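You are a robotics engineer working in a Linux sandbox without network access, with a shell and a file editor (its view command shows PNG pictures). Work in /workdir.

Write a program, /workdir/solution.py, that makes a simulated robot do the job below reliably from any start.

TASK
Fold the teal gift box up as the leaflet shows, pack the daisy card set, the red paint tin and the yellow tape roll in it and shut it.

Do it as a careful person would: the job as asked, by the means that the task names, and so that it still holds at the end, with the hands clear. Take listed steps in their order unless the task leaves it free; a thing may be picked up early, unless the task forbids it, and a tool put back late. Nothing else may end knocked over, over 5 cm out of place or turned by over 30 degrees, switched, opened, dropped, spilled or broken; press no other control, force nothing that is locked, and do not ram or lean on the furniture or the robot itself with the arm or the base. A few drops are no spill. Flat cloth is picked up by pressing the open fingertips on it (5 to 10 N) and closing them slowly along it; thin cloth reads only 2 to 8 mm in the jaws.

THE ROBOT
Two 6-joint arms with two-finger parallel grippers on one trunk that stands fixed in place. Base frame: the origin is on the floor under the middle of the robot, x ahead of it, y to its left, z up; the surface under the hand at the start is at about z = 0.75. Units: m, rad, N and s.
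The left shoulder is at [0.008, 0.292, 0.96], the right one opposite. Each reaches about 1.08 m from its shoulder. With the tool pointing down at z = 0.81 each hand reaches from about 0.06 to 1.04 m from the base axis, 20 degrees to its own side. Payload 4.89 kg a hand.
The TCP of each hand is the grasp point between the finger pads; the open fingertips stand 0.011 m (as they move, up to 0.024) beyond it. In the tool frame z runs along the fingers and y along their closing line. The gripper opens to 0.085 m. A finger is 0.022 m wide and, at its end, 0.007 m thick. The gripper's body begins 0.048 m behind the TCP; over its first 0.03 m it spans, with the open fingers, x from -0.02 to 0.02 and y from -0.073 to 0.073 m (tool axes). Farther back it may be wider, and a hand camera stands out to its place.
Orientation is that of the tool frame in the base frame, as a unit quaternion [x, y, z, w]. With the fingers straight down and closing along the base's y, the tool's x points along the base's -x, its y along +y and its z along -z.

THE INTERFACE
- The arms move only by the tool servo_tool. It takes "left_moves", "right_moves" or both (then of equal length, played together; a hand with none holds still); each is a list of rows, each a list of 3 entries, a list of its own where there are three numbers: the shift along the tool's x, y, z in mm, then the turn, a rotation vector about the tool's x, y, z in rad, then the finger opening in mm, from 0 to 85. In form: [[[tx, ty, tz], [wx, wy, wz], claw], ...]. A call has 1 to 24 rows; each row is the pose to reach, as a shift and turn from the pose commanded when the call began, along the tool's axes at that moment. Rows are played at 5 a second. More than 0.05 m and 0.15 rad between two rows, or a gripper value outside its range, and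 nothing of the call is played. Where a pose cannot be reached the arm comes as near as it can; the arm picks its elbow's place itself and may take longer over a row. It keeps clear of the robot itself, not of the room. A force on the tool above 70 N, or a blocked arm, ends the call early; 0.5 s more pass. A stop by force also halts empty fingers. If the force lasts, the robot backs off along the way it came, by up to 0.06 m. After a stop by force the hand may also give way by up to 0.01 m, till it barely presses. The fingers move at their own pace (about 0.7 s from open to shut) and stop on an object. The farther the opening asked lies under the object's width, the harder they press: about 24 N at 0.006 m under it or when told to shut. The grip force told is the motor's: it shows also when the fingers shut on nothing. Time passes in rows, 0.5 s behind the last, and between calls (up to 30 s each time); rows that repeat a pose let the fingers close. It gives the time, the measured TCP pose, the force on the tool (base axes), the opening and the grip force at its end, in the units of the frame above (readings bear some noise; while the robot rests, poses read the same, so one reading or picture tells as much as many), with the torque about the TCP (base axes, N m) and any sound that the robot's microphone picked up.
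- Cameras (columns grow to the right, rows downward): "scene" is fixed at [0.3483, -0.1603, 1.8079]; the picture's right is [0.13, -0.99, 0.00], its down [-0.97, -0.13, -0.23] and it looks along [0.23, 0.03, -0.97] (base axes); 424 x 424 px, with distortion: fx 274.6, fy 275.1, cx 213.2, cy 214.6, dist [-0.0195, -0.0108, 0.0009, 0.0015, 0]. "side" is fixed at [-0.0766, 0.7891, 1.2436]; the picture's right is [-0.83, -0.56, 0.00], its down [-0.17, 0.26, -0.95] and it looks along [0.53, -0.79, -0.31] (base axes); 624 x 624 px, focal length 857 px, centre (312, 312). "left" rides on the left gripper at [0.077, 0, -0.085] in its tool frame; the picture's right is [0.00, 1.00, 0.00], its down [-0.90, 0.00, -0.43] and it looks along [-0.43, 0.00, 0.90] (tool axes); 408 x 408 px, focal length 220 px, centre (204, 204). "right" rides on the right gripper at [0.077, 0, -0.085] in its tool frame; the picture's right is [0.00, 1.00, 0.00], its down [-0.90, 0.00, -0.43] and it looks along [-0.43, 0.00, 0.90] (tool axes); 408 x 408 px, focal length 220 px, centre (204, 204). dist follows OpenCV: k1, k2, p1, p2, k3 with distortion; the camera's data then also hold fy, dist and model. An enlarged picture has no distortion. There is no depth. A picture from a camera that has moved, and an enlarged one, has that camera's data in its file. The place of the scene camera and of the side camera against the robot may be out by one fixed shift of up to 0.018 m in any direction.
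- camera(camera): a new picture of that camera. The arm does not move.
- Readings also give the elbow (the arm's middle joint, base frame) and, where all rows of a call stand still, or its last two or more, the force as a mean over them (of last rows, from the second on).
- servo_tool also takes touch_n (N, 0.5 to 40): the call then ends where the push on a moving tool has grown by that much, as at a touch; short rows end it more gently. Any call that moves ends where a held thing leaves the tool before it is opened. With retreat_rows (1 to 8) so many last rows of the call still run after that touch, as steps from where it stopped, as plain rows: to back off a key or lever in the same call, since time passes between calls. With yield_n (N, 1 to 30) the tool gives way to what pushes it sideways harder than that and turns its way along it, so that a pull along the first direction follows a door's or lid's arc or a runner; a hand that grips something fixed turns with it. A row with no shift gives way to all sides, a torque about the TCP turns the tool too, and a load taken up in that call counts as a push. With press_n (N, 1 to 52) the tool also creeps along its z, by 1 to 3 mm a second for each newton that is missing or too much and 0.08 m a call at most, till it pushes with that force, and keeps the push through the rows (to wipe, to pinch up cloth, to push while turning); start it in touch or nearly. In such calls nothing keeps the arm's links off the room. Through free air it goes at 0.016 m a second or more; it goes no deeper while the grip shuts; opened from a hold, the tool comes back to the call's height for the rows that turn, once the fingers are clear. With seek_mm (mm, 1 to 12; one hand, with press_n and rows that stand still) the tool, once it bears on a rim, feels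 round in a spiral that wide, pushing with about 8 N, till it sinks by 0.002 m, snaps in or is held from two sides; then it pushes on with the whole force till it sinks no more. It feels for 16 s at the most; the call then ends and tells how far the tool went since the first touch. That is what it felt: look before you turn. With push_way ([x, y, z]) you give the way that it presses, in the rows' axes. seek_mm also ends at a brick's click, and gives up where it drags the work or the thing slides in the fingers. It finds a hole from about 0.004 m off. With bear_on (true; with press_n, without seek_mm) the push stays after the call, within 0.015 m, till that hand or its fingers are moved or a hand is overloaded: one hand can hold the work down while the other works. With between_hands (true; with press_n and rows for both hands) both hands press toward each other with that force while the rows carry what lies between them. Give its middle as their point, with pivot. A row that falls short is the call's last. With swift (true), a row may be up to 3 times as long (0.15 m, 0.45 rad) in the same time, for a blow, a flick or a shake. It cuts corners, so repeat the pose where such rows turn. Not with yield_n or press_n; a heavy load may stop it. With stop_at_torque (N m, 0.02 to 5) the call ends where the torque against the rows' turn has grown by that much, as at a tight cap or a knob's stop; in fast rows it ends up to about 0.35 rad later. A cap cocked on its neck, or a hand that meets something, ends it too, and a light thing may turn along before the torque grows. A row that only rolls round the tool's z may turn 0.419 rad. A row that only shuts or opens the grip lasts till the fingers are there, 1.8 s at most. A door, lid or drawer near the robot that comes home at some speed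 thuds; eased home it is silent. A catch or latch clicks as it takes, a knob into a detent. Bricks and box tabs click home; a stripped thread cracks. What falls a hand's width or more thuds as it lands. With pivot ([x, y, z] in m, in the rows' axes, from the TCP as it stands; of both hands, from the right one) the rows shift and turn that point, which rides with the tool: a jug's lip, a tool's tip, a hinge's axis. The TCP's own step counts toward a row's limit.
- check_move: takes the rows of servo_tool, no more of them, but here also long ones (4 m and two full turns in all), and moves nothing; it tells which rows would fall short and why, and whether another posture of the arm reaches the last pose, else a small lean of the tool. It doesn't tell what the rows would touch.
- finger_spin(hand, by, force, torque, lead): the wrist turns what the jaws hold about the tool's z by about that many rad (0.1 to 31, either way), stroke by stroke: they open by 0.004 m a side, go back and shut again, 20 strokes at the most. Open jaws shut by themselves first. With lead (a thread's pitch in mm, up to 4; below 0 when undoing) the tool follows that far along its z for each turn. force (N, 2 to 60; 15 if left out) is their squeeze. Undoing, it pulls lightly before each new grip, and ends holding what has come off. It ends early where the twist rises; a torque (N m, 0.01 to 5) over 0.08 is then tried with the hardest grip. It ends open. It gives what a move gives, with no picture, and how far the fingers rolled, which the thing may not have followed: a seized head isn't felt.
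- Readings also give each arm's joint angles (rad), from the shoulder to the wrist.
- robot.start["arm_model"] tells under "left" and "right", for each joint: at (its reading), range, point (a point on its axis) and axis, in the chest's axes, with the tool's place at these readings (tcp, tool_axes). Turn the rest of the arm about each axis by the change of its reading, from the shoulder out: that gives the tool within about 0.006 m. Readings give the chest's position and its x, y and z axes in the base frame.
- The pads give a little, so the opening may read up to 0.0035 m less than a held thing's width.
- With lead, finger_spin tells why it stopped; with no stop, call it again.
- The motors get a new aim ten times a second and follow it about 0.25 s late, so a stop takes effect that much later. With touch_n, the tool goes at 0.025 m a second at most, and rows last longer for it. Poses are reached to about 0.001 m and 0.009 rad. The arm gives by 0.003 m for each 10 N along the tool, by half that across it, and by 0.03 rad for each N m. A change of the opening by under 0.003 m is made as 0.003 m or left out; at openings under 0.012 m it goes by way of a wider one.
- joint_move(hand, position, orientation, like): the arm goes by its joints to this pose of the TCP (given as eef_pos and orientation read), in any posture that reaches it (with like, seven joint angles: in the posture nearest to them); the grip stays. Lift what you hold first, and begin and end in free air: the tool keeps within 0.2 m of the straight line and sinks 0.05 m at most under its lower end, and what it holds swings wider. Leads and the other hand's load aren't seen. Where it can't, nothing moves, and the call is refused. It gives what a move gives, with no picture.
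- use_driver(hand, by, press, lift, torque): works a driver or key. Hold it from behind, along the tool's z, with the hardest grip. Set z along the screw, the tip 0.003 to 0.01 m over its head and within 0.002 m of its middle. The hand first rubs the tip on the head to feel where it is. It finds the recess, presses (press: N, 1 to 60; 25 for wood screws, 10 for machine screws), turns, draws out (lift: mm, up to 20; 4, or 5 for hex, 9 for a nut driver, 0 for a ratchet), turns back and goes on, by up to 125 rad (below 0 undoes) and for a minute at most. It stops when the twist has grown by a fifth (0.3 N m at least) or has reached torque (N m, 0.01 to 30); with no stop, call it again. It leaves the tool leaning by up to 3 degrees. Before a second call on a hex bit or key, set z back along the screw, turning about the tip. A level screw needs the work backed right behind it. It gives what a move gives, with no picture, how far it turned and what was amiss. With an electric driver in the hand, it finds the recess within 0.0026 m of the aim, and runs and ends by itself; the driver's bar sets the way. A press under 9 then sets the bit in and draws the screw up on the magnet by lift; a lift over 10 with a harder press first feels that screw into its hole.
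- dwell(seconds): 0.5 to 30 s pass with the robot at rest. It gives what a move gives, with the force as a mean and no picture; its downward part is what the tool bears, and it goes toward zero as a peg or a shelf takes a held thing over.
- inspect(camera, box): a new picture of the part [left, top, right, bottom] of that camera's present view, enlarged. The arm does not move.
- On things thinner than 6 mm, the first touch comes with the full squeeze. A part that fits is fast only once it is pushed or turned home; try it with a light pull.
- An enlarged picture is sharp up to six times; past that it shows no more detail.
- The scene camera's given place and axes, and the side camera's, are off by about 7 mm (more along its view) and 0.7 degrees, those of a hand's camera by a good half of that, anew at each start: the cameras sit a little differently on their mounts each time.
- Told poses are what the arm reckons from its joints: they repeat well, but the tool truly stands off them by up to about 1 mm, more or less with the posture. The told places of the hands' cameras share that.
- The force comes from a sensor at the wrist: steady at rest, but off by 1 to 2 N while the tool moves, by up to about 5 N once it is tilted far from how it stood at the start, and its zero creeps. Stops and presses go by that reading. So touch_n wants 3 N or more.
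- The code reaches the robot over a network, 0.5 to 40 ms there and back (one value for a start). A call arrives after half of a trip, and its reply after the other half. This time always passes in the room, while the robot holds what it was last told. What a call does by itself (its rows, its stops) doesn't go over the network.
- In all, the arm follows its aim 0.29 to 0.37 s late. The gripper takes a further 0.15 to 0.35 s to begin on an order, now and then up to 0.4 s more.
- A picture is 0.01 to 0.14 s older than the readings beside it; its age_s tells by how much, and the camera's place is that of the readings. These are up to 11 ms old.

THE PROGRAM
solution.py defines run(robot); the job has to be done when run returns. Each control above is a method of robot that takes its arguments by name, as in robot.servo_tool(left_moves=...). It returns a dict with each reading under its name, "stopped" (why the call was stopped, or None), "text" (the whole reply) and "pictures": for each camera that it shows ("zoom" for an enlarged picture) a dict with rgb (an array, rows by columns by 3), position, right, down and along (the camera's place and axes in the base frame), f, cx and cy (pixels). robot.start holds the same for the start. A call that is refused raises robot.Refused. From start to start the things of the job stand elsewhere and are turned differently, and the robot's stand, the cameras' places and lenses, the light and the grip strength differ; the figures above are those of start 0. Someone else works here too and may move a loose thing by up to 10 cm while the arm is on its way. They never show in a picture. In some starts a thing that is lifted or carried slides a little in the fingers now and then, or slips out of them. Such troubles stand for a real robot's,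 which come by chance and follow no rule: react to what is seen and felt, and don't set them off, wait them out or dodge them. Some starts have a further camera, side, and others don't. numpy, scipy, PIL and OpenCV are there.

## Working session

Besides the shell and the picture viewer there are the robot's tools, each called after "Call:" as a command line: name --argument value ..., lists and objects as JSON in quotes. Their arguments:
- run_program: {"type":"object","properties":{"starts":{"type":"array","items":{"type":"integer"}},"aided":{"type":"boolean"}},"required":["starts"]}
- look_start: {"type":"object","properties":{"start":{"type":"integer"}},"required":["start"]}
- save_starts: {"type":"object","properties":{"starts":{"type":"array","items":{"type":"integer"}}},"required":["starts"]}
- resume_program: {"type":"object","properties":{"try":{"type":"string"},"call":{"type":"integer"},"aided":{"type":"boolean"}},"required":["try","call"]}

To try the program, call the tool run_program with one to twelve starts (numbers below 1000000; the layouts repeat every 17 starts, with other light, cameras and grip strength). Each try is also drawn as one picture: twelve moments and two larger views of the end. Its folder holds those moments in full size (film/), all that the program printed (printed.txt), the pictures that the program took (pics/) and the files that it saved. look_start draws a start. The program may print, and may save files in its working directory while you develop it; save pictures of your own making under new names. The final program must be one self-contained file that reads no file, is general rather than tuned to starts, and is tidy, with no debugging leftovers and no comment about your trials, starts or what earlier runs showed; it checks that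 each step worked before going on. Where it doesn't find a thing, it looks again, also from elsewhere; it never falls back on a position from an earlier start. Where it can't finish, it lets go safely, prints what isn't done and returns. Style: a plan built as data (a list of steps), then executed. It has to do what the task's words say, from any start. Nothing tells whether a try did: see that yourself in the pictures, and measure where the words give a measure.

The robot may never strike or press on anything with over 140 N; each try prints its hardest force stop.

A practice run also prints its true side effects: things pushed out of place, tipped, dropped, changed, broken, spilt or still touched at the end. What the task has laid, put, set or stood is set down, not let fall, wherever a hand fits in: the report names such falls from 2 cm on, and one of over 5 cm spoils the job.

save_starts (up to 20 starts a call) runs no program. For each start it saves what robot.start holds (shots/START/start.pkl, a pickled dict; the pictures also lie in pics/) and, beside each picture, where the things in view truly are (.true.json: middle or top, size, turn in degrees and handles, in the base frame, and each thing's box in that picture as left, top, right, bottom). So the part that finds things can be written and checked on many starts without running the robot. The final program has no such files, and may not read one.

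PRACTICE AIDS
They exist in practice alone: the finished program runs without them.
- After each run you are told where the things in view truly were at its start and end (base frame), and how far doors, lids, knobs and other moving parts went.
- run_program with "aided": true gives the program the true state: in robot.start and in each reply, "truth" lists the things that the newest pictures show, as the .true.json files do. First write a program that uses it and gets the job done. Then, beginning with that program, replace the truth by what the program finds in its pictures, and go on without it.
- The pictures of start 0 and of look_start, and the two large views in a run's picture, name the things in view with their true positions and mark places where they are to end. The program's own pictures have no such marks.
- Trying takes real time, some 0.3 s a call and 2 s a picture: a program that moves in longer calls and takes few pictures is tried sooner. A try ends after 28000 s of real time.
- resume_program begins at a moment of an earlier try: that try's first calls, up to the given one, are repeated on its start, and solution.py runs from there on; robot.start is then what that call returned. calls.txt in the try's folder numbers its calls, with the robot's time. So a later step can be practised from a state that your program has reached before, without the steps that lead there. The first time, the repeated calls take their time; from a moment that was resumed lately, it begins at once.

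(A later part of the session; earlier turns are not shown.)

```bash
cd /workdir/dev; cat job.py
```

```text
# ---------------------------------------------------------------- the job

HOME = Place(570., 45., 0.)
LID_HOME = Place(585., 45., -1.)
MIDDLE = vec(0, 50, 0)
OWN_SIDE = {'left': 90., 'right': -90.}
ELBOW_ROOM = 290.
SQUEEZE = 5.
STANDBY = {'left': vec(500, 420, 970), 'right': vec(440, -450, 1000)}
LOOKOUTS = ({'left': (600, 150), 'right': (600, -330)}, {'left': (520, 520), 'right': (480, -150)},
            {'left': (720, 0), 'right': (430, -520)})
PARKING = {'left': ((430, 470), (430, 575), (430, 675), (545, 580)),
           'right': ((450, -480), (340, -520), (450, -600), (340, -630))}
BERTHS = {CARDS: Place(-43, 2, 90), TIN: Place(35, 27, 0), TAPE: Place(38, -26, 90)}
DRAG_POINTS = (((0, -130), (0, 245)), ((-112, 0), (112, 0)), ((-110, -88), (100, 180)), ((110, -88), (-100, 180)))
FRONT = ('front wall', 'wall top', 'inner wall')
LID = ('back wall', 'lid', 'flap', 'left wing', 'right wing')
# The angles of the three front creases, the finger's distance down the inner wall and the hand's lean, while it is rolled.
ROLL = ((25, 8, 47, 18, 46), (45, 10, 53, 22, 46), (60, 12, 57, 24, 46), (72, 14, 62, 25, 46), (81, 16, 66, 25.5, 45),
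        (90, 20, 70, 26, 37), (90, 28, 78, 26.5, 30), (90, 35, 86, 28, 23), (90, 43, 93, 30, 17), (90, 50, 100, 32, 11),
        (90, 55, 110, 33, 5), (90, 58, 122, 33, 0))
SIDE = {'left': -1, 'right': 1}


def other(hand):
    return 'left' if hand == 'right' else 'right'


class Job:
    def __init__(self, robot):
        self.robot = robot
        self.arms = Arms(robot)
        self.mounts = {h: np.zeros(6) for h in HANDS}
        self.box, self.folds, self.unsure = None, {}, set()
        self.items, self.anchor, self.loaded = {}, {}, set()

    def at(self, x, y, z=0.):
        """A point of the box's frame in the base frame."""
        return placed(self.box, np.stack(np.broadcast_arrays(x, y, z), -1))

    def way(self, angle):
        return heading(self.box.yaw + angle)

    def attitude(self, camera, lean=0., toward=0.):
        return attitude(self.box.yaw + camera, lean, self.box.yaw + toward)

    # ------------------------------------------------------------ looking

    def view(self, hand):
        self.arms.go(hand, self.arms.aim[hand])
        rows, columns = self.robot.start['pictures'][hand]['rgb'].shape[:2]
        reply = self.robot.inspect(camera=hand, box=[0, 0, columns, rows])
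        return View(reply['pictures']['zoom'], self.mounts[hand])

    def stand_by(self, *hands):
        goals = {h: tip_pose(STANDBY[h], attitude(180)) for h in hands if distance(self.arms.tip(h), STANDBY[h]) > 30}
        if goals:
            self.arms.fly(goals, self.headroom())

    def survey(self, items=ITEMS, box=True):
        """Looks over the table from high up, and from further places for whatever is still missing."""
        views = []
        for lookout in LOOKOUTS:
            self.arms.fly({h: Pose(vec(*lookout[h], 1200), attitude(OWN_SIDE[h]), 85) for h in HANDS}, self.headroom() + 60)
            views += [self.view(h) for h in HANDS]
            found = {item.name: spot_item(views, item) for item in items}
            if box:
                found['box'] = spot_blank(views)
            if all(found.values()):
                self.items.update({item: found[item.name] for item in items})
                if box:
                    self.box = fit_outline(views, self.model(), found['box'], 'teal')[0]
                return
        raise Trouble('not seen anywhere: the ' + ', the '.join(name for name in found if not found[name]))

    def model(self):
        return box_faces(self.folds, self.unsure)

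    def expect(self, angles):
        """Notes where panels should stand by now, without yet trusting their outlines."""
        self.folds.update(angles)
        self.unsure.update(angles)

    def headroom(self):
        return TABLE + (195 if self.folds.get('back wall') else 95)

    def overlook(self, hand, turn=0., shift=0., height=250.):
        if other(hand) not in self.arms.pressing:
            self.stand_by(other(hand))
        side = OWN_SIDE[hand] + turn
        front = 0 if self.folds.get('front wall') else 25
        over = self.at(0, front, height) + heading(side) * (100 + shift)
        self.arms.fly({hand: Pose(over, attitude(side), 85)}, self.headroom())
        return self.view(hand)

    def locate(self, hand):
        """Finds the box's exact place, from higher up if it is not where it was; returns the picture."""
        self.follow()
        for height in (250, 400, 250):
            view = self.overlook(hand, height=height)
            place, share = fit_outline([view], self.model(), self.box, 'teal')
            if share < .55:
                place, share = fit_outline([view], self.model(), search_near(view, self.model(), self.box), 'teal')
            note('share', hand, round(share * 100))
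            if share > .4:
                self.box = place
                if height == 250:
                    return view
            elif height > 250 and not self.folds:
                self.survey(())
        raise Trouble('the box was not found in the shape that it should have by now')

    def calibrate(self):
        """The flat blank, seen from opposite sides and two heights, tells how each camera sits on its hand."""
        views = [self.overlook(h, *spot) for h in HANDS[::-1] for spot in ((0, 0, 250), (180, -30, 250), (180, -110, 120))]
        for _ in range(2):
            self.box, share = fit_outline(views, self.model(), self.box, 'teal', list(self.mounts.values()))
        note('mounts', share, *[m / MOUNT_PLAY for m in self.mounts.values()], SPY.error())
        return share > .6

    # ------------------------------------------------------------ the three things

    def slide(self, hand, path, height, press, above=8., camera=180.):
        """Slides a thing of this height along a path on the table, under one fingertip."""
        A = self.arms
        self.stand_by(other(hand))
        lean = np.clip((ELBOW_ROOM + 15 - distance(path[0], SHOULDER[hand])) / 3.5, 0, 30)
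        R = attitude(camera, lean, bearing(SHOULDER[hand], path[0]))
        A.fly({hand: tip_pose(path[0] + (height + above) * UP, R)}, self.headroom())
        A.feel(hand, -(above + 6) * UP)
        A.go(hand, A.shifted(hand, -press * UP))
        A.go(hand, [A.shifted(hand, p - path[0]) for p in path[1:]], step=14)
        A.go(hand, A.shifted(hand, 30 * UP))

    def hand_for(self, place):
        return 'left' if place.y > 0 or place.y > -250 and distance(place, SHOULDER['left']) < 850 else 'right'

    @staticmethod
    def grasp(hand, item, place, floor, room=-SQUEEZE, turn=None):
        """Fingers across the item's width, the camera toward the hand's own shoulder; the roll allows any turn from that."""
        back = bearing(place, SHOULDER[hand]) + (15 if hand == 'left' else -15)
        camera = back + (turn if item is TAPE and turn is not None else wrap(place.yaw - back, 180))
        return tip_pose(placed(place, (0, 0, floor + 5)), attitude(camera), item.width)._replace(grip=min(85, item.width + room))

    def floor_at(self, place):
        return CARD if self.folds and (np.abs(local(self.box, placed(place, (0, 0, 0)))[:2]) < (90, 68)).all() else 0.

    def see(self, view, item):
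        rough = spot_item([view], item)
        if rough:
            place, share = fit_outline([view], item_faces(item, self.floor_at(rough)), rough, item.tint)
            self.items[item] = place if share > .4 else rough
        return rough is not None

    def neighbours(self, item):
        """Points along the outlines of the other items and of the tray."""
        things = [(i, place) for i, place in self.items.items() if i is not item] + [(t, self.box) for t in TRAY if self.folds]
        return np.concatenate([placed(place, rim(thing)) for thing, place in things])

    def free_grasp(self, hand, item):
        """The roomiest grasp whose fingers come down clear of everything else, or None."""
        place, neighbours = self.items[item], self.neighbours(item)
        for room in (22, 14, 8):
            for turn in (0, 30, -30, 60, -60, 90) if item is TAPE else (0,):
                grasp = self.grasp(hand, item, place, self.floor_at(place), room, turn)
                across, beyond = np.abs((neighbours - grasp.p) @ grasp.R)[:, :2].T - [[0], [grasp.grip / 2]]
                if not ((across < 13) & (-3 < beyond) & (beyond < 13)).any():
                    return grasp

    def free(self, hand, item):
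        """Slides an item away from what hems it in, and from the shoulder."""
        place, neighbours = self.items[item], self.neighbours(item)
        length = 20 if self.floor_at(place) else 45

        def merit(angle):
            way = heading(angle)
            gaps = [min(30, cdist(placed(place, rim(item)) + step * way, neighbours).min()) for step in (8, length)]
            return 3 * gaps[0] + gaps[1] + min(ELBOW_ROOM + 40, distance(place[:2] + length * way[:2], SHOULDER[hand]))

        angle = max(range(0, 360, 20), key=merit)
        start, shift = placed(place, (0, 0, 0)) + 13 * (item is TAPE) * heading(angle), length * heading(angle)
        self.slide(hand, [start, start + shift], self.floor_at(place) + item.height, 3, 30, 90 + angle % 180)
        self.items[item] = Place(*(place[:2] + shift[:2]), place.yaw)

    def pick(self, item):
        """Takes an item wherever it lies now and lifts it a little; returns the hand."""
        A = self.arms
        for _ in range(7):
            place = self.items[item]
            hand = self.hand_for(place)
            self.stand_by(other(hand))
            A.fly({hand: self.grasp(hand, item, place._replace(x=max(place.x, 320)), 140, 85, 0)}, self.headroom())
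            view = self.view(hand)
            if item not in [i for i in ITEMS if self.see(view, i)]:
                self.survey([item], box=False)
            elif distance(self.items[item], place) < 25:
                grasp = self.free_grasp(hand, item)
                if grasp is None or distance(grasp.p, SHOULDER[hand]) < ELBOW_ROOM:
                    self.free(hand, item)
                    continue
                A.go(hand, grasp._replace(p=grasp.p + 45 * UP))
                if not A.move({hand: grasp}, step=6, touch_n=6):
                    A.grip(hand, item.width - SQUEEZE)
                    A.go(hand, A.shifted(hand, 30 * UP), step=15, hold=1)
                    if self.holds(hand, item):
                        self.loaded.add(hand)
                        return hand
                    A.move({hand: grasp._replace(grip=A.aim[hand].grip)}, step=6, touch_n=6)
                A.grip(hand, grasp.grip)
        raise Trouble('the %s could not be picked up' % item.name)

    def holds(self, hand, item):
        return abs(self.arms.pose(hand).grip - item.width) < SQUEEZE - 2

    def carry(self, hand, item, place, height):
        """Carries low, so that an item that slips does not fall far; tells whether it is still held."""
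        self.arms.fly({hand: self.grasp(hand, item, place, height)}, TABLE + height)
        if not self.holds(hand, item):
            self.loaded.discard(hand)
        return hand in self.loaded

    def set_down(self, hand, item, place, floor):
        """Lowers till the item stands and lets go; tells whether it stood at the expected level."""
        A = self.arms
        goal = self.grasp(hand, item, place, floor)
        if not A.move({hand: goal._replace(p=goal.p + 30 * UP)}, step=15):
            A.move({hand: goal._replace(p=goal.p - 8 * UP)}, step=4, touch_n=4)
        level = A.pose(hand).p[2] - goal.p[2]
        note('set', level, A.pose(hand).grip, A.now[hand + '_grip_force'])
        held = self.holds(hand, item)
        A.grip(hand, item.width + 6)
        self.loaded.discard(hand)
        A.go(hand, A.shifted(hand, 55 * UP), step=15)
        self.items[item] = place
        return held and level < 12

    def drag_path(self):
        start, end = self.at(*MIDDLE), placed(HOME, MIDDLE)
        return [start, vec(min(start[0], end[0]), end[1], TABLE), end]

    def in_the_way(self, place):
        """Whether a thing there would be met by the blank on its way, or by the hands that fold it."""
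        path = self.drag_path()
        middles = np.concatenate([np.linspace(a, b, 20) for a, b in zip(path, path[1:])])
        beyond = np.abs((placed(place, (0, 0, 0)) - middles) @ about(UP, self.box.yaw))[:, :2] - (130, 215)
        gap = np.linalg.norm(np.maximum(beyond, 0), axis=1)
        return distance(place, path[-1]) < 340 or gap.min() < min(gap[0] - 3, 70) or gap[0] == 0

    def park(self, item):
        hand = self.pick(item)
        spots = [Place(*s, 0) for s in np.roll(PARKING[hand], -ITEMS.index(item), 0)]
        free = [s for s in spots if all(distance(s, p) > 90 for i, p in self.items.items() if i is not item)]
        spot = min(free or spots, key=self.in_the_way)
        return self.carry(hand, item, spot, 32) and self.set_down(hand, item, spot, 0)

    def clear(self):
        """Puts aside whatever is in the way, till a fresh look finds nothing there."""
        for _ in range(6):
            self.survey()
            hindering = [item for item in ITEMS[::-1] if self.in_the_way(self.items[item])]
            if not hindering:
                return True
            for item in hindering:
                if not self.park(item):
                    break
        return False

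    def pack(self, item):
        """Carries an item low round the open lid, then over the wall to its berth."""
        hand = self.pick(item)
        x, y, _ = local(self.box, self.arms.tip(hand))
        if abs(x) < 90 and abs(y) < 70:
            route = []
        elif y > 0:
            route = [(np.sign(x) * 175, min(y, 320)), (np.sign(x) * 175, 0)]
        else:
            route = [(np.clip(x, -175, 175), max(y, -150))]
        berth = Place(*self.at(*BERTHS[item][:2])[:2], self.box.yaw + BERTHS[item].yaw)
        laid = (all(self.carry(hand, item, Place(*self.at(*point)[:2], self.items[item].yaw), 32) for point in route)
                and self.carry(hand, item, berth, 55) and self.set_down(hand, item, berth, CARD))
        return self.packed(self.locate('left'), item) and laid

    def packed(self, view, item):
        if not self.see(view, item):
            return False
        x, y, _ = local(self.box, placed(self.items[item], footprint(item))).T
        return np.abs(x).max() < 83 and -54 < y.min() and y.max() < 62

    # ------------------------------------------------------------ bringing the blank

    def drag(self):
        path = self.drag_path()
        self.slide('left' if path[0][1] > -150 else 'right', path, CARD, 5)

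    def swivel(self):
        """Turns the blank toward its working heading under one fingertip of each hand."""
        A = self.arms
        options = []
        for pair in DRAG_POINTS:
            for left, right in (pair, pair[::-1]):
                line = self.at(*left) - self.at(*right)
                off = wrap(np.degrees(np.arctan2(line[1], line[0])) - 90)
                if abs(off) < 55:
                    turn = np.clip(wrap(HOME.yaw - self.box.yaw), -55 - off, 55 - off)
                    options.append((round(abs(turn)) - abs(off + turn / 2) / 100, turn, left, right))
        _, turn, *points = max(options)
        start, end = self.at(*MIDDLE), placed(HOME, MIDDLE)

        def pose(point, part, z):
            p = start + part * (end - start) + about(UP, self.box.yaw + part * turn) @ (vec(*point, z) - MIDDLE)
            return tip_pose(p, attitude(180 + turn * (part - .5)))

        A.fly({h: pose(p, 0, 10) for h, p in zip(HANDS, points)}, 830)
        level = {}
        for hand in HANDS:
            A.feel(hand, -14 * UP)
            level[hand] = A.tip(hand)[2] - TABLE - 5
        parts = np.linspace(0, 1, 2 + int(abs(turn) / 4))
        A.move({h: [pose(p, part, level[h]) for part in parts] for h, p in zip(HANDS, points)}, step=14)
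        A.move({h: A.shifted(h, 30 * UP) for h in HANDS})
        self.box = Place(*(end - about(UP, self.box.yaw + turn) @ MIDDLE)[:2], self.box.yaw + turn)

    def bring(self):
        for _ in range(7):
            off = placed(HOME, MIDDLE) - self.at(*MIDDLE)
            if np.linalg.norm(off) < 10 and abs(wrap(self.box.yaw - HOME.yaw)) < 3:
                return True
            if np.linalg.norm(off) > 60:
                self.drag()
                self.box = Place(*(self.box[:2] + off[:2]), self.box.yaw)
            else:
                self.swivel()
            self.locate('left')
        return False
```

```bash
cd /workdir/dev; cat fold.py lid.py
```

```text
    # ------------------------------------------------------------ the tray

    def follow(self):
        """The box creeps together with the finger that holds it down."""
        for hand in self.arms.pressing:
            tip = self.arms.tip(hand)
            self.box = Place(*(self.box[:2] + (tip - self.anchor[hand])[:2]), self.box.yaw)
            self.anchor[hand] = tip

    def press(self, hand, pose, force):
        A = self.arms
        A.fly({hand: pose._replace(p=pose.p + 12 * UP)}, 850)
        if not A.feel(hand, -17 * UP):
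            raise Trouble('the holding hand did not meet the card')
        A.bear(hand, force)
        self.anchor[hand] = A.tip(hand)

    def pin(self, hand, y):
        """Once the tray stands, the fingers are spread, so that work on the lid cannot turn it."""
        spread = 60 if self.folds.get('front wall') == 90 else 0
        self.press(hand, tip_pose(self.at(0, y, 4), self.attitude(OWN_SIDE[hand], 30, OWN_SIDE[hand]), spread), 40)

    def hold(self, hand, y):
        """Has this hand hold the box's floor down, unless it does so already."""
        if hand not in self.arms.pressing:
            self.locate(hand)
            self.pin(hand, y)
            self.locate(other(hand))

    def prise(self, hand, hinge, out, length):
        """Lifts a flat flap by friction on its cut edge, far enough that it stays off the table."""
        A = self.arms
        u, R = self.way(out), self.attitude(90)
        face = -PAD * np.sign(R[:, 1] @ u)

        def pose(r, a, z):
            return tip_pose(self.at(*hinge) + r * cos(a) * u + (z + r * sin(a)) * UP, R, 0, face)

        A.fly({hand: pose(length + 12, 0, 5)}, 830)
        zero = A.force(hand)
        for _ in range(8):
            A.go(hand, [pose(length + 12, 0, 5)] + [pose(length + 8, 0, -1.5)] * 3 + [pose(length - 6, 0, -1.5)], step=6, hold=2)
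            push = (A.force(hand) - zero) @ u
            r = length - 6 - np.clip((17 - push) / 2.5, -2, 3)
            A.go(hand, [pose(r, 0, -1.5)] * 2 + [pose(r - min(a / 20, 1), a, 0) for a in np.linspace(8, 48, 6)], hold=1)
            load = np.linalg.norm(A.force(hand) - zero)
            note('bite', push, r, load)
            A.go(hand, pose(length + 14, 28, 4), step=12)
            self.follow()
            if load > 3.5:
                break

    def scoop_pose(self, hinge, out, camera, r, a, lean, grip):
        """The lower finger of the open hand under a flap that stands at this angle."""
        u, R = self.way(out), self.attitude(camera, lean, out)
        p = self.at(*hinge, CARD / 2) + (r * cos(a) + CARD / 2 * sin(a)) * u + (r * sin(a) - CARD / 2 * cos(a)) * UP
        p[2] = max(p[2], TABLE + 4.5 * (a < 90))
        return tip_pose(p, R, grip, grip / 2 * np.sign(R[:, 1] @ u))

    def fold_side(self, side):
        """Card springs back by about half, so the side goes nearly flat onto the floor to stand upright after."""
        A = self.arms
        self.hold('right', -20)
        hinge, out = (91.4 * SIDE[side], 20), 90 - 90 * SIDE[side]
        pose = lambda r, a: self.scoop_pose(hinge, out, 90, r, a, np.clip((180 - a) / 2, 8, 40), 40)
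        self.prise('left', hinge, out, 38.4)
        A.go('left', [pose(52, 25), pose(46, 0)])
        way = [pose(32.4, 0)] + [pose(32.4 + max(0, a - 130) / 15, a) for a in np.linspace(15, 176, 18)]
        A.go('left', way + [way[-1]._replace(p=way[-1].p - 7 * UP)], step=8, hold=2)
        note('folded', A.force('left'))
        A.go('left', [pose(32.4, a) for a in np.linspace(161, 75, 6)] + [pose(53, 60)], step=12)
        self.expect({side + ' side': 84, side + ' front ear': -38, side + ' back ear': -38})
        if self.locate('left').shows('teal', self.at(116 * SIDE[side], np.arange(-10, 41, 10.))) > .3:
            return False
        self.unsure.remove(side + ' side')
        return True

    def fold_ear(self, side, end):
        """One finger sweeps the ear round and pinches it to its side, which the other finger backs."""
        A = self.arms
        hand, sense = ('left', 1) if end == 'back' else ('right', -1)
        self.hold(other(hand), -20 if end == 'back' else 35)
        along, inward, R = self.way(90 * sense), -SIDE[side] * self.way(0), self.attitude(90 * sense)
        root = self.at(91.4 * SIDE[side], 65.7 * sense, 15)

        def pose(a, grip=None, gap=0., lift=0.):
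            off = max(11 * abs(sin(a)) + max(4.5 * cos(a), 0), 7 * abs(sin(a)) + 11.5 * cos(a)) + CARD / 2 + gap
            deep = 27 * sin(a) - off * cos(a)
            grip = grip or deep + 1
            return tip_pose(root + (27 * cos(a) + off * sin(a)) * along + (deep - grip / 2) * inward + lift * UP, R, grip)

        A.fly({hand: pose(-55, 45, 5, 45)}, 830)
        A.go(hand, pose(-55, 45, 5), step=15)
        A.go(hand, [pose(a, 45) for a in np.linspace(-55, 115, 13)] + [pose(115)] * 2
             + [pose(a) for a in np.linspace(125, 153, 5)], step=10, hold=3)
        note('ear', A.force(hand), A.pose(hand).grip, A.now[hand + '_grip_force'])
        A.go(hand, [pose(a, 45) for a in (153, 135, 110, 85)] + [pose(70, 45, 4), pose(70, 45, 4, 45)], step=20)
        name = '%s %s ear' % (side, end)
        self.expect({name: 85})
        outline = np.c_[PANELS[name].outline, [CARD / 2] * 5]
        edge = np.r_[np.linspace(*outline[1:3], 8)[3:], np.linspace(*outline[2:4], 6)[1:]]
        angle = self.locate(hand).fold_angle(self.box, self.folds, name, edge, range(46, 135, 3))
        note('angle', angle)
        return angle is not None and angle > 72

    def slip_under(self, hand, before, under, wall, pivot, axis, camera, tilt):
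        """The other hand tips the box up by a wall, so that a finger of this one gets under a panel that lies flat."""
        A = self.arms

        def pinch(a, grip):
            T = about(UP, self.box.yaw) @ about(axis, a)
            return tip_pose(self.at(*pivot) + T @ (wall - pivot), T @ attitude(camera), grip)

        A.fly({other(hand): pinch(0, 36), hand: before}, 850)
        A.grip(other(hand), 0)
        A.go(other(hand), pinch(tilt, 0), step=8, turn=3, hold=1)
        A.go(hand, under, step=15)
        A.go(other(hand), [pinch(1, 0), pinch(1, 0), pinch(1, 36)], step=8, turn=3, hold=3)

    def front_pose(self, y, z, lean, grip, across=0.):
        """A pose by its fingertips' place, inward from the front wall's crease and up from the table."""
        return tip_pose(self.at(0, -69.1 + y, z), self.attitude(180, lean, -90), grip, across)

    def raise_front(self):
        """Stands the front wall up and breaks the inner wall's crease, which pushing alone would leave straight."""
        A = self.arms
        self.locate('right')
        outer = lambda y, z, lean: self.front_pose(y, z, lean, 50, -25)

        def pinched(wall, inner, grip=0):
            return self.front_pose(-45 * cos(wall) - 4 * cos(inner), 1.5 + 45 * sin(wall) + 4 * sin(inner), 90 - inner, grip)

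        self.slip_under('right', outer(-100, 5, 45), outer(-66, 5, 45), vec(-93.5, 0, 18), vec(93, 0, 0), (0, 1, 0), 90, 9)
        self.pin('left', 35)
        note('under', snap=True)
        A.go('right', outer(-55, 6, 45), step=15)
        A.go('right', [outer(-50 * cos(a), 1.5 + 50 * sin(a), min(45, 90 - a)) for a in np.linspace(10, 80, 8)], step=10, hold=1)
        A.go('right', [pinched(80, 80, 14), pinched(80, 80)], step=5, hold=5)
        caught = A.pose('right').grip > CARD / 2
        note('front pinch', A.pose('right').grip)
        if caught:
            A.go('right', [pinched(a, 110 - a * 3 / 8) for a in np.linspace(80, 0, 11)], step=8, hold=2)
            A.go('right', [pinched(a, 105 + a / 5) for a in np.linspace(0, 48, 5)] + [pinched(40, 90)], step=10)
        A.grip('right', 36)
        A.go('right', A.shifted('right', 50 * UP), step=15)
        self.expect(dict(zip(FRONT, (25, 8, 47))))
        self.locate('right')
        return caught

    def roll_front(self):
        """Rolls the inner wall over the ears, pinches it to the front wall and presses till its tabs click."""
        A = self.arms
        self.hold('left', 35)

        def inner(wall, top, down, r, lean):
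            a, b = wall + top, wall + top + down
            y = -38 * cos(wall) - 6.9 * cos(a) - r * cos(b) - 1.5 * sin(b)
            z = 1.5 + 38 * sin(wall) + 6.9 * sin(a) + r * sin(b) - 1.5 * cos(b)
            grip = (y + 1.5) / cos(lean) if wall == 90 else 35
            return self.front_pose(y, z, lean, grip, grip / 2)

        A.clicks = 0
        A.fly({'right': self.front_pose(-82, 35, 46, 35, 17.5)}, 830)
        A.go('right', [inner(*shape) for shape in ROLL[:6]], step=8, hold=1)
        note('level', A.force('right'), snap=True)
        for shapes in (ROLL[6:8], ROLL[8:10], ROLL[10:]):
            A.go('right', [inner(*shape) for shape in shapes], step=2.5, hold=2)
            note('roll', A.pose('right').grip, A.force('right'), snap=True)
        A.grip('right', 0)
        note('rolled', A.pose('right').grip, A.force('right'), snap=True)
        self.follow()
        locked = A.clicks > 0 or 2 * CARD < A.pose('right').grip < 7 * CARD and self.click()
        A.grip('right', 36)
        A.go('right', A.shifted('right', 70 * UP), step=12)
        A.ease('left')
        if locked:
            self.folds.update({name: 90 for name in PANELS if name not in LID})
            self.unsure.clear()
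        return locked

    def click(self):
        """While the right hand pinches the two walls, the left presses on their top; easing the pinch lets the tabs drop."""
        A = self.arms
        self.press('left', tip_pose(self.at(68, -65, 47), self.attitude(90, 25, 25)), 50)
        for _ in range(3):
            note('pressed', A.pose('right').grip, A.force('left'), A.tip('left') - self.at(0, 0), snap=True)
            A.go('right', A.shifted('right', 1.2 * self.way(-90))._replace(grip=13), hold=5)
            note('opened', A.pose('right').grip, A.force('left'), A.tip('left') - self.at(0, 0), snap=True)
            if A.clicks:
                return True
            A.go('right', A.shifted('right', -1.2 * self.way(-90))._replace(grip=0), hold=5)
        return False

    # ------------------------------------------------------------ the lid

    def on_lid(self, slope, point, R, grip, lies=None):
        """A pose given in the frame of the raised lid: x across, y away from the back wall's crease, z to its inside."""
        turned, lies = (about(UP, self.box.yaw) @ about((1, 0, 0), a) for a in (slope, lies or slope))
        return tip_pose(self.at(0, 69.1, 1.5) + lies @ point, turned @ R, grip)

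    def shift_tray(self):
        """Takes the tray by its front wall to where both wings of the lid are in reach."""
        A = self.arms
        pinch = lambda grip: tip_pose(self.at(0, -65.6, 18), self.attitude(180), grip)
        self.locate('right')
        A.fly({'right': pinch(36)}, 850)
        A.grip('right', 0)
        self.box = LID_HOME
        A.go('right', pinch(0), step=10, turn=3, hold=1)
        A.grip('right', 36)
        self.locate('right')
        return distance(self.box, LID_HOME) < 12 and abs(self.box.yaw - LID_HOME.yaw) < 4

    def raise_back(self):
        """One hand tips the tray back, which lets the other get a finger under the lid and swing it up."""
        A = self.arms
        self.locate('right')
        scoop = lambda r, a: self.scoop_pose((0, 69.1), 90, 180, r, a, min(45, 90 - a), 50)
        self.slip_under('left', scoop(225, 0), scoop(178, 0), vec(0, -65.6, 18), vec(0, -70.6, 0), (1, 0, 0), 180, 7)
        self.pin('right', 10)
        A.go('left', [scoop(176 - a / 5, a) for a in np.linspace(5, 98, 14)], hold=1)
        note('back up', A.force('left'), snap=True)
        A.go('left', [scoop(160, a) for a in np.linspace(90, 40, 6)] + [scoop(230, 40)])
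        self.expect({'back wall': 40, **{name: 0 for name in LID[1:]}})
        wing_edges = vec(*[(x, y, CARD) for x in (-117.4, 117.4) for y in range(165, 196, 10)])
        view = self.locate('left')
        return view.shows('teal', placed(self.box, folded('lid', wing_edges, {'back wall': 33}))) > .7

    def lid_flap(self, name):
        """A point of the crease, its axis, the way out from it and how the hand comes at it, in the lid's frame."""
        if name == 'flap':
            return vec(0, 167, 0), vec(1, 0, 0), vec(0, 1, 0), attitude(180, 90, 90)
        side = SIDE[name.split()[0]]
        return vec(87 * side, 139, 0), vec(0, -side, 0), vec(side, 0, 0), about(UP, -20 * side) @ attitude(180, 90, 90)

    def bend(self, name, angle):
        """Pinches a wing or the flap and turns it about its crease."""
        A = self.arms
        self.hold('right', 10)
        root, axis, out, R = self.lid_flap(name)
        r, slopes = (5, (60, 35)) if name == 'flap' else (20, (67, 64))

        def pose(a, grip, away=0., lies=None):
            T = about(axis, a)
            return self.on_lid(np.interp(a, (35, angle), slopes), root + T @ out * (r + away), T @ R, grip, lies)

        A.fly({'left': pose(0, 76, 50 - r, 42)}, 930)
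        A.go('left', [pose(0, 76, 3, 42), pose(0, 24)], step=12)
        A.grip('left', 0)
        A.go('left', [pose(a, 0) for a in np.linspace(0, angle, 16)], turn=8.4, hold=1)
        caught = A.pose('left').grip > CARD / 2
        note('bent', A.pose('left').grip, snap=True)
        rest = .52 * angle
        A.go('left', [pose(a, 0) for a in np.linspace(angle, rest, 8)], turn=8.4)
        A.go('left', pose(rest, 26), hold=3)
        A.go('left', pose(rest, 26, 45), step=15)
        self.folds[name] = rest
        return caught

    def squeeze(self, name):
        """Presses a bent wing flat onto the lid, so that it springs back to a right angle."""
        A = self.arms
        self.hold('right', 10)
        root, axis, out, R = self.lid_flap(name)

        def pose(a, spare=0., away=0., lies=None):
            cant = min(60, (180 - a) / 2)
            T = about(axis, -cant)
            touch = about(axis, a) @ (23 * out - CARD / 2 * UP)
            grip = (touch[2] + CARD / 2) / cos(cant)
            middle = touch + T @ (10 * out - (grip - spare * (not lies)) / 2 * UP) + away * out
            return self.on_lid(70, root + middle, T @ R, max(0, grip + spare), lies)

        A.fly({'left': pose(44, 52, 45, 32)}, 930)
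        A.go('left', [pose(44, 52, 0, lies) for lies in (28, 43, 56)] + [pose(44, 30), pose(44, 2)], step=12, hold=1)
        A.go('left', [pose(a) for a in np.linspace(55, 100, 5)], step=6, hold=1)
        A.go('left', [pose(a) for a in np.linspace(110, 160, 6)] + [pose(172), pose(172)._replace(grip=0)], step=6, hold=3)
        doubled = 1.5 * CARD < A.pose('left').grip < 3 * CARD
        note('squeezed', A.pose('left').grip, snap=True)
        A.go('left', [pose(a, 4) for a in (150, 125, 100)] + [pose(85, 40, 5, 40), pose(85, 40, 45, 36)], step=12)
        self.folds[name] = 94
        return doubled

    def lid_pose(self, wall, lid, along, press=0.):
        """One finger on the lid's outside and the other behind the back wall, with the two at these slopes."""
        y = 69.1 + 39.1 * cos(wall) + along * cos(lid) + (CARD / 2 - press) * sin(lid)
        z = 1.5 + 39.1 * sin(wall) + along * sin(lid) - (CARD / 2 - press) * cos(lid)
        return tip_pose(self.at(0, y, z), self.attitude(180, min(192 - lid, 38), 90), 55, -27.5 - PAD * (lid < 150))

    def flap_pose(self, lid, flap, press=0.):
        """Closed fingertips on the flap's outside."""
        a = lid + flap
        y = 69.1 + 127.8 * cos(lid) + 16 * cos(a) + (CARD / 2 - press) * sin(a)
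        z = 40.6 + 127.8 * sin(lid) + 16 * sin(a) - (CARD / 2 - press) * cos(a)
        return tip_pose(self.at(0, y, z), self.attitude(180, 65, -90), 0, PAD * (a > 245))

    def shut(self):
        """The flap's own spring against the inner wall keeps the lid shut, so it is bent no further than needed."""
        A = self.arms
        self.locate('left')
        before = lambda y, z: self.front_pose(y, z, 65, 0)
        tuck = 93 if self.folds.get('lid') else 89
        A.fly({'left': self.lid_pose(30, 30, 175)}, self.headroom())
        self.press('right', self.front_pose(8, 40, 30, 0), 25)
        A.go('left', [self.lid_pose(30, 30, 116)] + [self.lid_pose(min(a - 4, 91), a, np.interp(a, (100, 135), (116, 60)))
                                                     for a in np.linspace(45, 135, 9)], step=20, hold=1)
        self.follow()
        A.ease('right')
        A.go('right', before(-46, 75), step=15)
        A.go('left', [self.lid_pose(90, a, 55) for a in (143, 152, 162)], step=8, hold=2)
        note('162', A.force('left'), snap=True)
        A.go('right', [self.flap_pose(162, 50, -12), self.flap_pose(162, 50)], step=12)
        A.go('right', [self.flap_pose(162, a, (a - 50) / 10) for a in np.linspace(60, tuck, 5)], step=4, hold=1)
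        note('tucked', A.force('left'), A.force('right'), snap=True)
        A.move({'left': [self.lid_pose(90, a, 55, 2) for a in (166, 169)] + [self.lid_pose(90, 172, 55, 3)],
                'right': [self.flap_pose(a, tuck, 4) for a in (166, 169)]}, step=2, hold=1)
        note('172', A.force('left'), A.force('right'), snap=True)
        A.go('right', before(-41, 70), step=6)
        A.move({'left': self.lid_pose(90, 180, 55, 5)}, step=3, hold=2, touch_n=20)
        note('home', A.force('left'), A.tip('left', -27.5) - self.at(0, 0), snap=True)
        A.go('left', [A.shifted('left', 4 * self.way(90)), A.shifted('left', 4 * self.way(90) + 60 * UP)], step=6)
        self.expect({'back wall': 87, 'lid': 93, 'flap': 86})
        self.locate('left')
        gap = self.overlook('left', 90, 20, 170).shows('teal', self.at(88, np.arange(-55, -14, 10.), 52))
        note('gap', gap * 100)
        return gap < .3
```

```bash
cd /workdir/dev; cat main.py spy.py build.py ed.py; ls ../runs/051_start1 ../runs/051_start1/film
```

```text
    def back_off(self):
        """Sets down what is carried, opens both hands and takes them straight up."""
        A = self.arms
        for hand in sorted(HANDS, key=lambda h: h in A.pressing):
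            A.ease(hand)
            if hand in self.loaded:
                self.loaded.remove(hand)
                A.feel(hand, (TABLE - A.tip(hand)[2]) * UP, step=5)
            A.aim[hand] = A.pose(hand)
            A.move({hand: A.aim[hand]._replace(grip=min(85, A.aim[hand].grip + 14))}, hold=4)
            A.move({hand: A.shifted(hand, max(0, TABLE + 120 - A.tip(hand)[2]) * UP)}, step=12)

    def retire(self):
        self.stand_by(*HANDS)
        return True


# ---------------------------------------------------------------- the plan

Step = namedtuple('Step', 'what skill args')
PLAN = [
    Step('clear the way for the blank', Job.clear, ()),
    Step('bring the blank in front of the robot', Job.bring, ()),
    Step('clear the room around the blank', Job.clear, ()),
    Step('line up the hand cameras', Job.calibrate, ()),
    *[Step('fold up the %s side' % side, Job.fold_side, (side,)) for side in SIDE],
    *[Step('fold in the %s %s ear' % (side, end), Job.fold_ear, (side, end)) for end in ('back', 'front') for side in SIDE],
    Step('raise the front wall', Job.raise_front, ()),
    Step('roll the inner wall over till its tabs click', Job.roll_front, ()),
    Step('move the tray into reach', Job.shift_tray, ()),
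    Step('raise the back wall', Job.raise_back, ()),
    Step('bend the left wing', Job.bend, ('left wing', 120)),
    Step('fold in the left wing', Job.squeeze, ('left wing',)),
    Step('bend the right wing', Job.bend, ('right wing', 120)),
    Step('fold in the right wing', Job.squeeze, ('right wing',)),
    Step('fold in the flap', Job.bend, ('flap', 97)),
    *[Step('pack the ' + item.name, Job.pack, (item,)) for item in ITEMS],
    Step('shut the lid', Job.shut, ()),
    Step('take the hands clear', Job.retire, ()),
]


def perform(job, step, tries=3):
    """Does a step, again if its own check fails; returns what was amiss, or None."""
    amiss = None
    for _ in range(tries):
        try:
            if step.skill(job, *step.args):
                return None
            amiss = 'its check failed'
        except (Trouble, job.robot.Refused) as trouble:
            amiss = str(trouble)
        note('amiss', amiss)
        job.back_off()
    return amiss


def run(robot):
    job = Job(robot)
    for number, step in enumerate(PLAN):
        amiss = perform(job, step)
        if amiss:
            perform(job, PLAN[-1])
            print('Not done: %s (%s).' % (', '.join(s.what for s in PLAN[number:-1]), amiss))
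            return

# ======== development only
import pickle, base64, traceback
np.set_printoptions(precision=1, suppress=True, linewidth=200)
class Spy:
    def __init__(s, robot):
        s.r = robot; s.start = dict(robot.start); s.Refused = robot.Refused; s.n = CALL0; s.truth = robot.start.get('truth', []); s.views = []; s.t = 0
        s.cams = {c: p for c, p in s.start.get('pictures', {}).items() if c in ('side', 'scene')}
        s.start['pictures'] = {h: {'rgb': np.zeros((408, 408, 3))} for h in HANDS}
        s.log = open('log.txt', 'w'); s.out = open('notes.txt', 'w'); s.job = None
    def say(s, *a):
        s.out.write(f'[{s.n} {s.t:.0f}s] ' + ' '.join(f'{x:.1f}' if isinstance(x, (float, np.floating)) else str(np.array(x)) if isinstance(x, Place) else str(x) for x in a) + '\n'); s.out.flush()
    def __getattr__(s, name):
        f = getattr(s.r, name)
        def call(**kw):
            r = f(**kw); s.n += 1; s.t = r.get('t', s.t)
            if r.get('pictures') and 'truth' in r: s.truth = r['truth']
            if name == 'inspect' and kw['camera'] in HANDS:
                J = s.job; s.views.append(dict(n=s.n, cam=kw['camera'], pic=r['pictures']['zoom'], truth=r.get('truth'), folds=dict(J.folds), unsure=set(J.unsure), box=J.box and tuple(J.box), mount=J.mounts[kw['camera']].copy()))
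            extra = [l for l in r['text'].split('\n') if not l.startswith(('t:', 'left_', 'right_', 'chest', 'left joints', 'right joints', 'head')) and 'as much as was asked' not in l and 'times; it has' not in l and 'stops so far' not in l and l.strip()]
            if extra and name == 'servo_tool' and not ('touch_n' in kw and 'touch' in extra[0] and len(extra) == 1): s.say('   TEXT', ' / '.join(extra)[:160])
            if 'left_eef_pos' in r:
                s.log.write(f"{s.n} {name} t={r['t']} " + ' | '.join(f"{np.array(r[h+'_eef_pos'])*1000} F{np.array(r[h+'_ft_force'])} w{r[h+'_gripper_width']*1000:.1f} g{r[h+'_grip_force']} q{list(r[h+'_joint angles'])}" for h in HANDS) + '\n'); s.log.flush()
            return r
        return call
    def snap(s, radius=170):
        if not s.cams:
            for c in ('side', 'scene'):
                try: s.cams[c] = s.camera(camera=c)['pictures'][c]; break
                except s.Refused: pass
        cam = 'side' if 'side' in s.cams else 'scene'; p = s.cams[cam]
        d = s.job.at(0, 30, 40) / 1000 - p['position']; z = d @ p['along']
        u, v = p['cx'] + p['f'] * (d @ p['right']) / z, p['cy'] + p['f'] * (d @ p['down']) / z
        N = p['rgb'].shape[0]; k = min(p['f'] * radius / 1000 / z, N / 2)
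        u, v = np.clip([u, v], k, N - k)
        s.inspect(camera=cam, box=[int(u - k), int(v - k), int(u + k), int(v + k)])
        return s.state()
    def state(s):
        o = []
        for t in s.truth:
            k = ''.join(w[0] for w in t['name'].split()[3:]).upper()
            if 'now' in t and abs(t['now']) > 1.5: o.append(k + f"={t['now']:.0f}")
        return ' '.join(sorted(o)) + ' ' + s.error()
    def error(s):
        p = true_place(s.truth)
        return '' if p is None or not s.job.box else 'err%s' % np.r_[np.array(s.job.box[:2]) - p[:2], wrap(s.job.box[2] - p[2])]
def true_place(truth):
    M = {'back wall': (0, 69.1), 'front wall': (0, -69.1), 'left side': (-91.4, 0), 'right side': (91.4, 0)}
    box = [t for t in truth or [] if t['name'] == 'teal gift box']
    if not box: return None
    A, B = [(0, 0)], [box[0]['centre'][:2]]
    for t in truth:
        n = t['name'].replace('teal gift box ', '')
        if n in M: A.append(M[n]); B.append(t['pivot'][:2])
    A, B = np.array(A, float), np.array(B) * 1000
    a0, b0 = A.mean(0), B.mean(0); H = (A - a0).T @ (B - b0)
    a = np.degrees(np.arctan2(H[0, 1] - H[1, 0], H[0, 0] + H[1, 1])) if len(A) > 2 else box[0]['yaw']
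    return np.r_[b0 - about(UP, a)[:2, :2] @ a0, a]
def note(*a, snap=False, quiet=False):
    if quiet: SPY.log.write('# ' + ' '.join(map(str, a)) + '\n'); return
    SPY.say('  ', *a, SPY.snap() if snap and SNAPS else '')
def wrapped(name, after):
    f = getattr(Job, name)
    def g(self, *a, **k):
        r = f(self, *a, **k); after(self, r, *a); return r
    setattr(Job, name, g)
wrapped('locate', lambda J, r, *a: note('located', J.box, SPY.state()))
def seen(J, r, view, item):
    t = [t for t in SPY.truth if t['name'] == item.name]
    if r and t: note('see', item.tint, r, J.items[item], 'err%s' % np.r_[np.array(J.items[item][:2]) - np.array(t[0]['centre'][:2]) * 1000, wrap(J.items[item][2] - t[0]['yaw'], 180)] if t else '')
wrapped('see', seen)
def run(robot):
    global SPY
    SPY = spy = Spy(robot); J = spy.job = Job(spy); A = J.arms; states = {}; first = 0
    if STATE:
        first, box, J.folds, items, J.mounts, A.pressing, J.anchor, J.unsure, aim = pickle.loads(base64.b64decode(STATE))
        J.box = Place(*box); J.items = {i: Place(*items[i.name]) for i in ITEMS}; A.aim = {h: Pose(*aim[h]) for h in HANDS}
    try:
        for number, step in list(enumerate(PLAN))[first:LAST]:
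            if J.box: states[number] = (spy.n, base64.b64encode(pickle.dumps((number, tuple(J.box), J.folds, {i.name: tuple(p) for i, p in J.items.items()}, J.mounts, A.pressing, J.anchor, J.unsure, {h: tuple(A.aim[h]) for h in HANDS}))).decode())
            spy.say('STEP', number, step.what)
            amiss = perform(J, step, TRIES)
            if amiss:
                note('failed', snap=True); print('FAILED', number, step.what, amiss[:150]); break
        else:
            if LAST is None or LAST >= len(PLAN): note('end', snap=True)
            else: states[LAST] = (spy.n, base64.b64encode(pickle.dumps((LAST, tuple(J.box), J.folds, {i.name: tuple(p) for i, p in J.items.items()}, J.mounts, A.pressing, J.anchor, J.unsure, {h: tuple(A.aim[h]) for h in HANDS}))).decode())
    except Exception:
        print(traceback.format_exc()[-700:])
    pickle.dump(states, open('states.pkl', 'wb')); pickle.dump(spy.views, open('views.pkl', 'wb'))
# usage: build.py [last=N] [tries=N] [snaps=0/1] [from=RUN:STEP]
import sys,pickle
o=dict(a.split('=') for a in sys.argv[1:]); state,call='',0
if 'from' in o:
    r,k=o['from'].split(':'); call,state=pickle.load(open(f'/workdir/runs/{r}/states.pkl','rb'))[int(k)]; print('resume',r,'call',call)
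s=''.join(open(f'/workdir/dev/{f}.py').read() for f in 'core eyes job fold lid main'.split())
s+=f"\nLAST={o.get('last')}; TRIES={o.get('tries',1)}; SNAPS={o.get('snaps',1)}; CALL0={call}; STATE={state!r}\n"+open('/workdir/dev/spy.py').read()
compile(s,'solution.py','exec'); open('/workdir/solution.py','w').write(s)
def edit(f,*pairs):
    p='/workdir/dev/%s.py'%f; s=open(p).read()
    for a,b in pairs:
        if isinstance(a,tuple):
            i=s.index(a[0]); j=s.index(a[1],i) if a[1] else len(s); s=s[:i]+b+s[j:]
        else:
            assert a in s,(f,a); s=s.replace(a,b)
    open(p,'w').write(s)
../runs/051_start1:
calls.txt
film
film.png
log.txt
notes.txt
pics
printed.txt
solution.py
states.pkl
views.pkl

../runs/051_start1/film:
00_0s.png
01_27s.png
02_52s.png
03_83s.png
04_108s.png
05_138s.png
06_177s.png
07_224s.png
08_280s.png
09_371s.png
10_462s.png
11_555s.png
```

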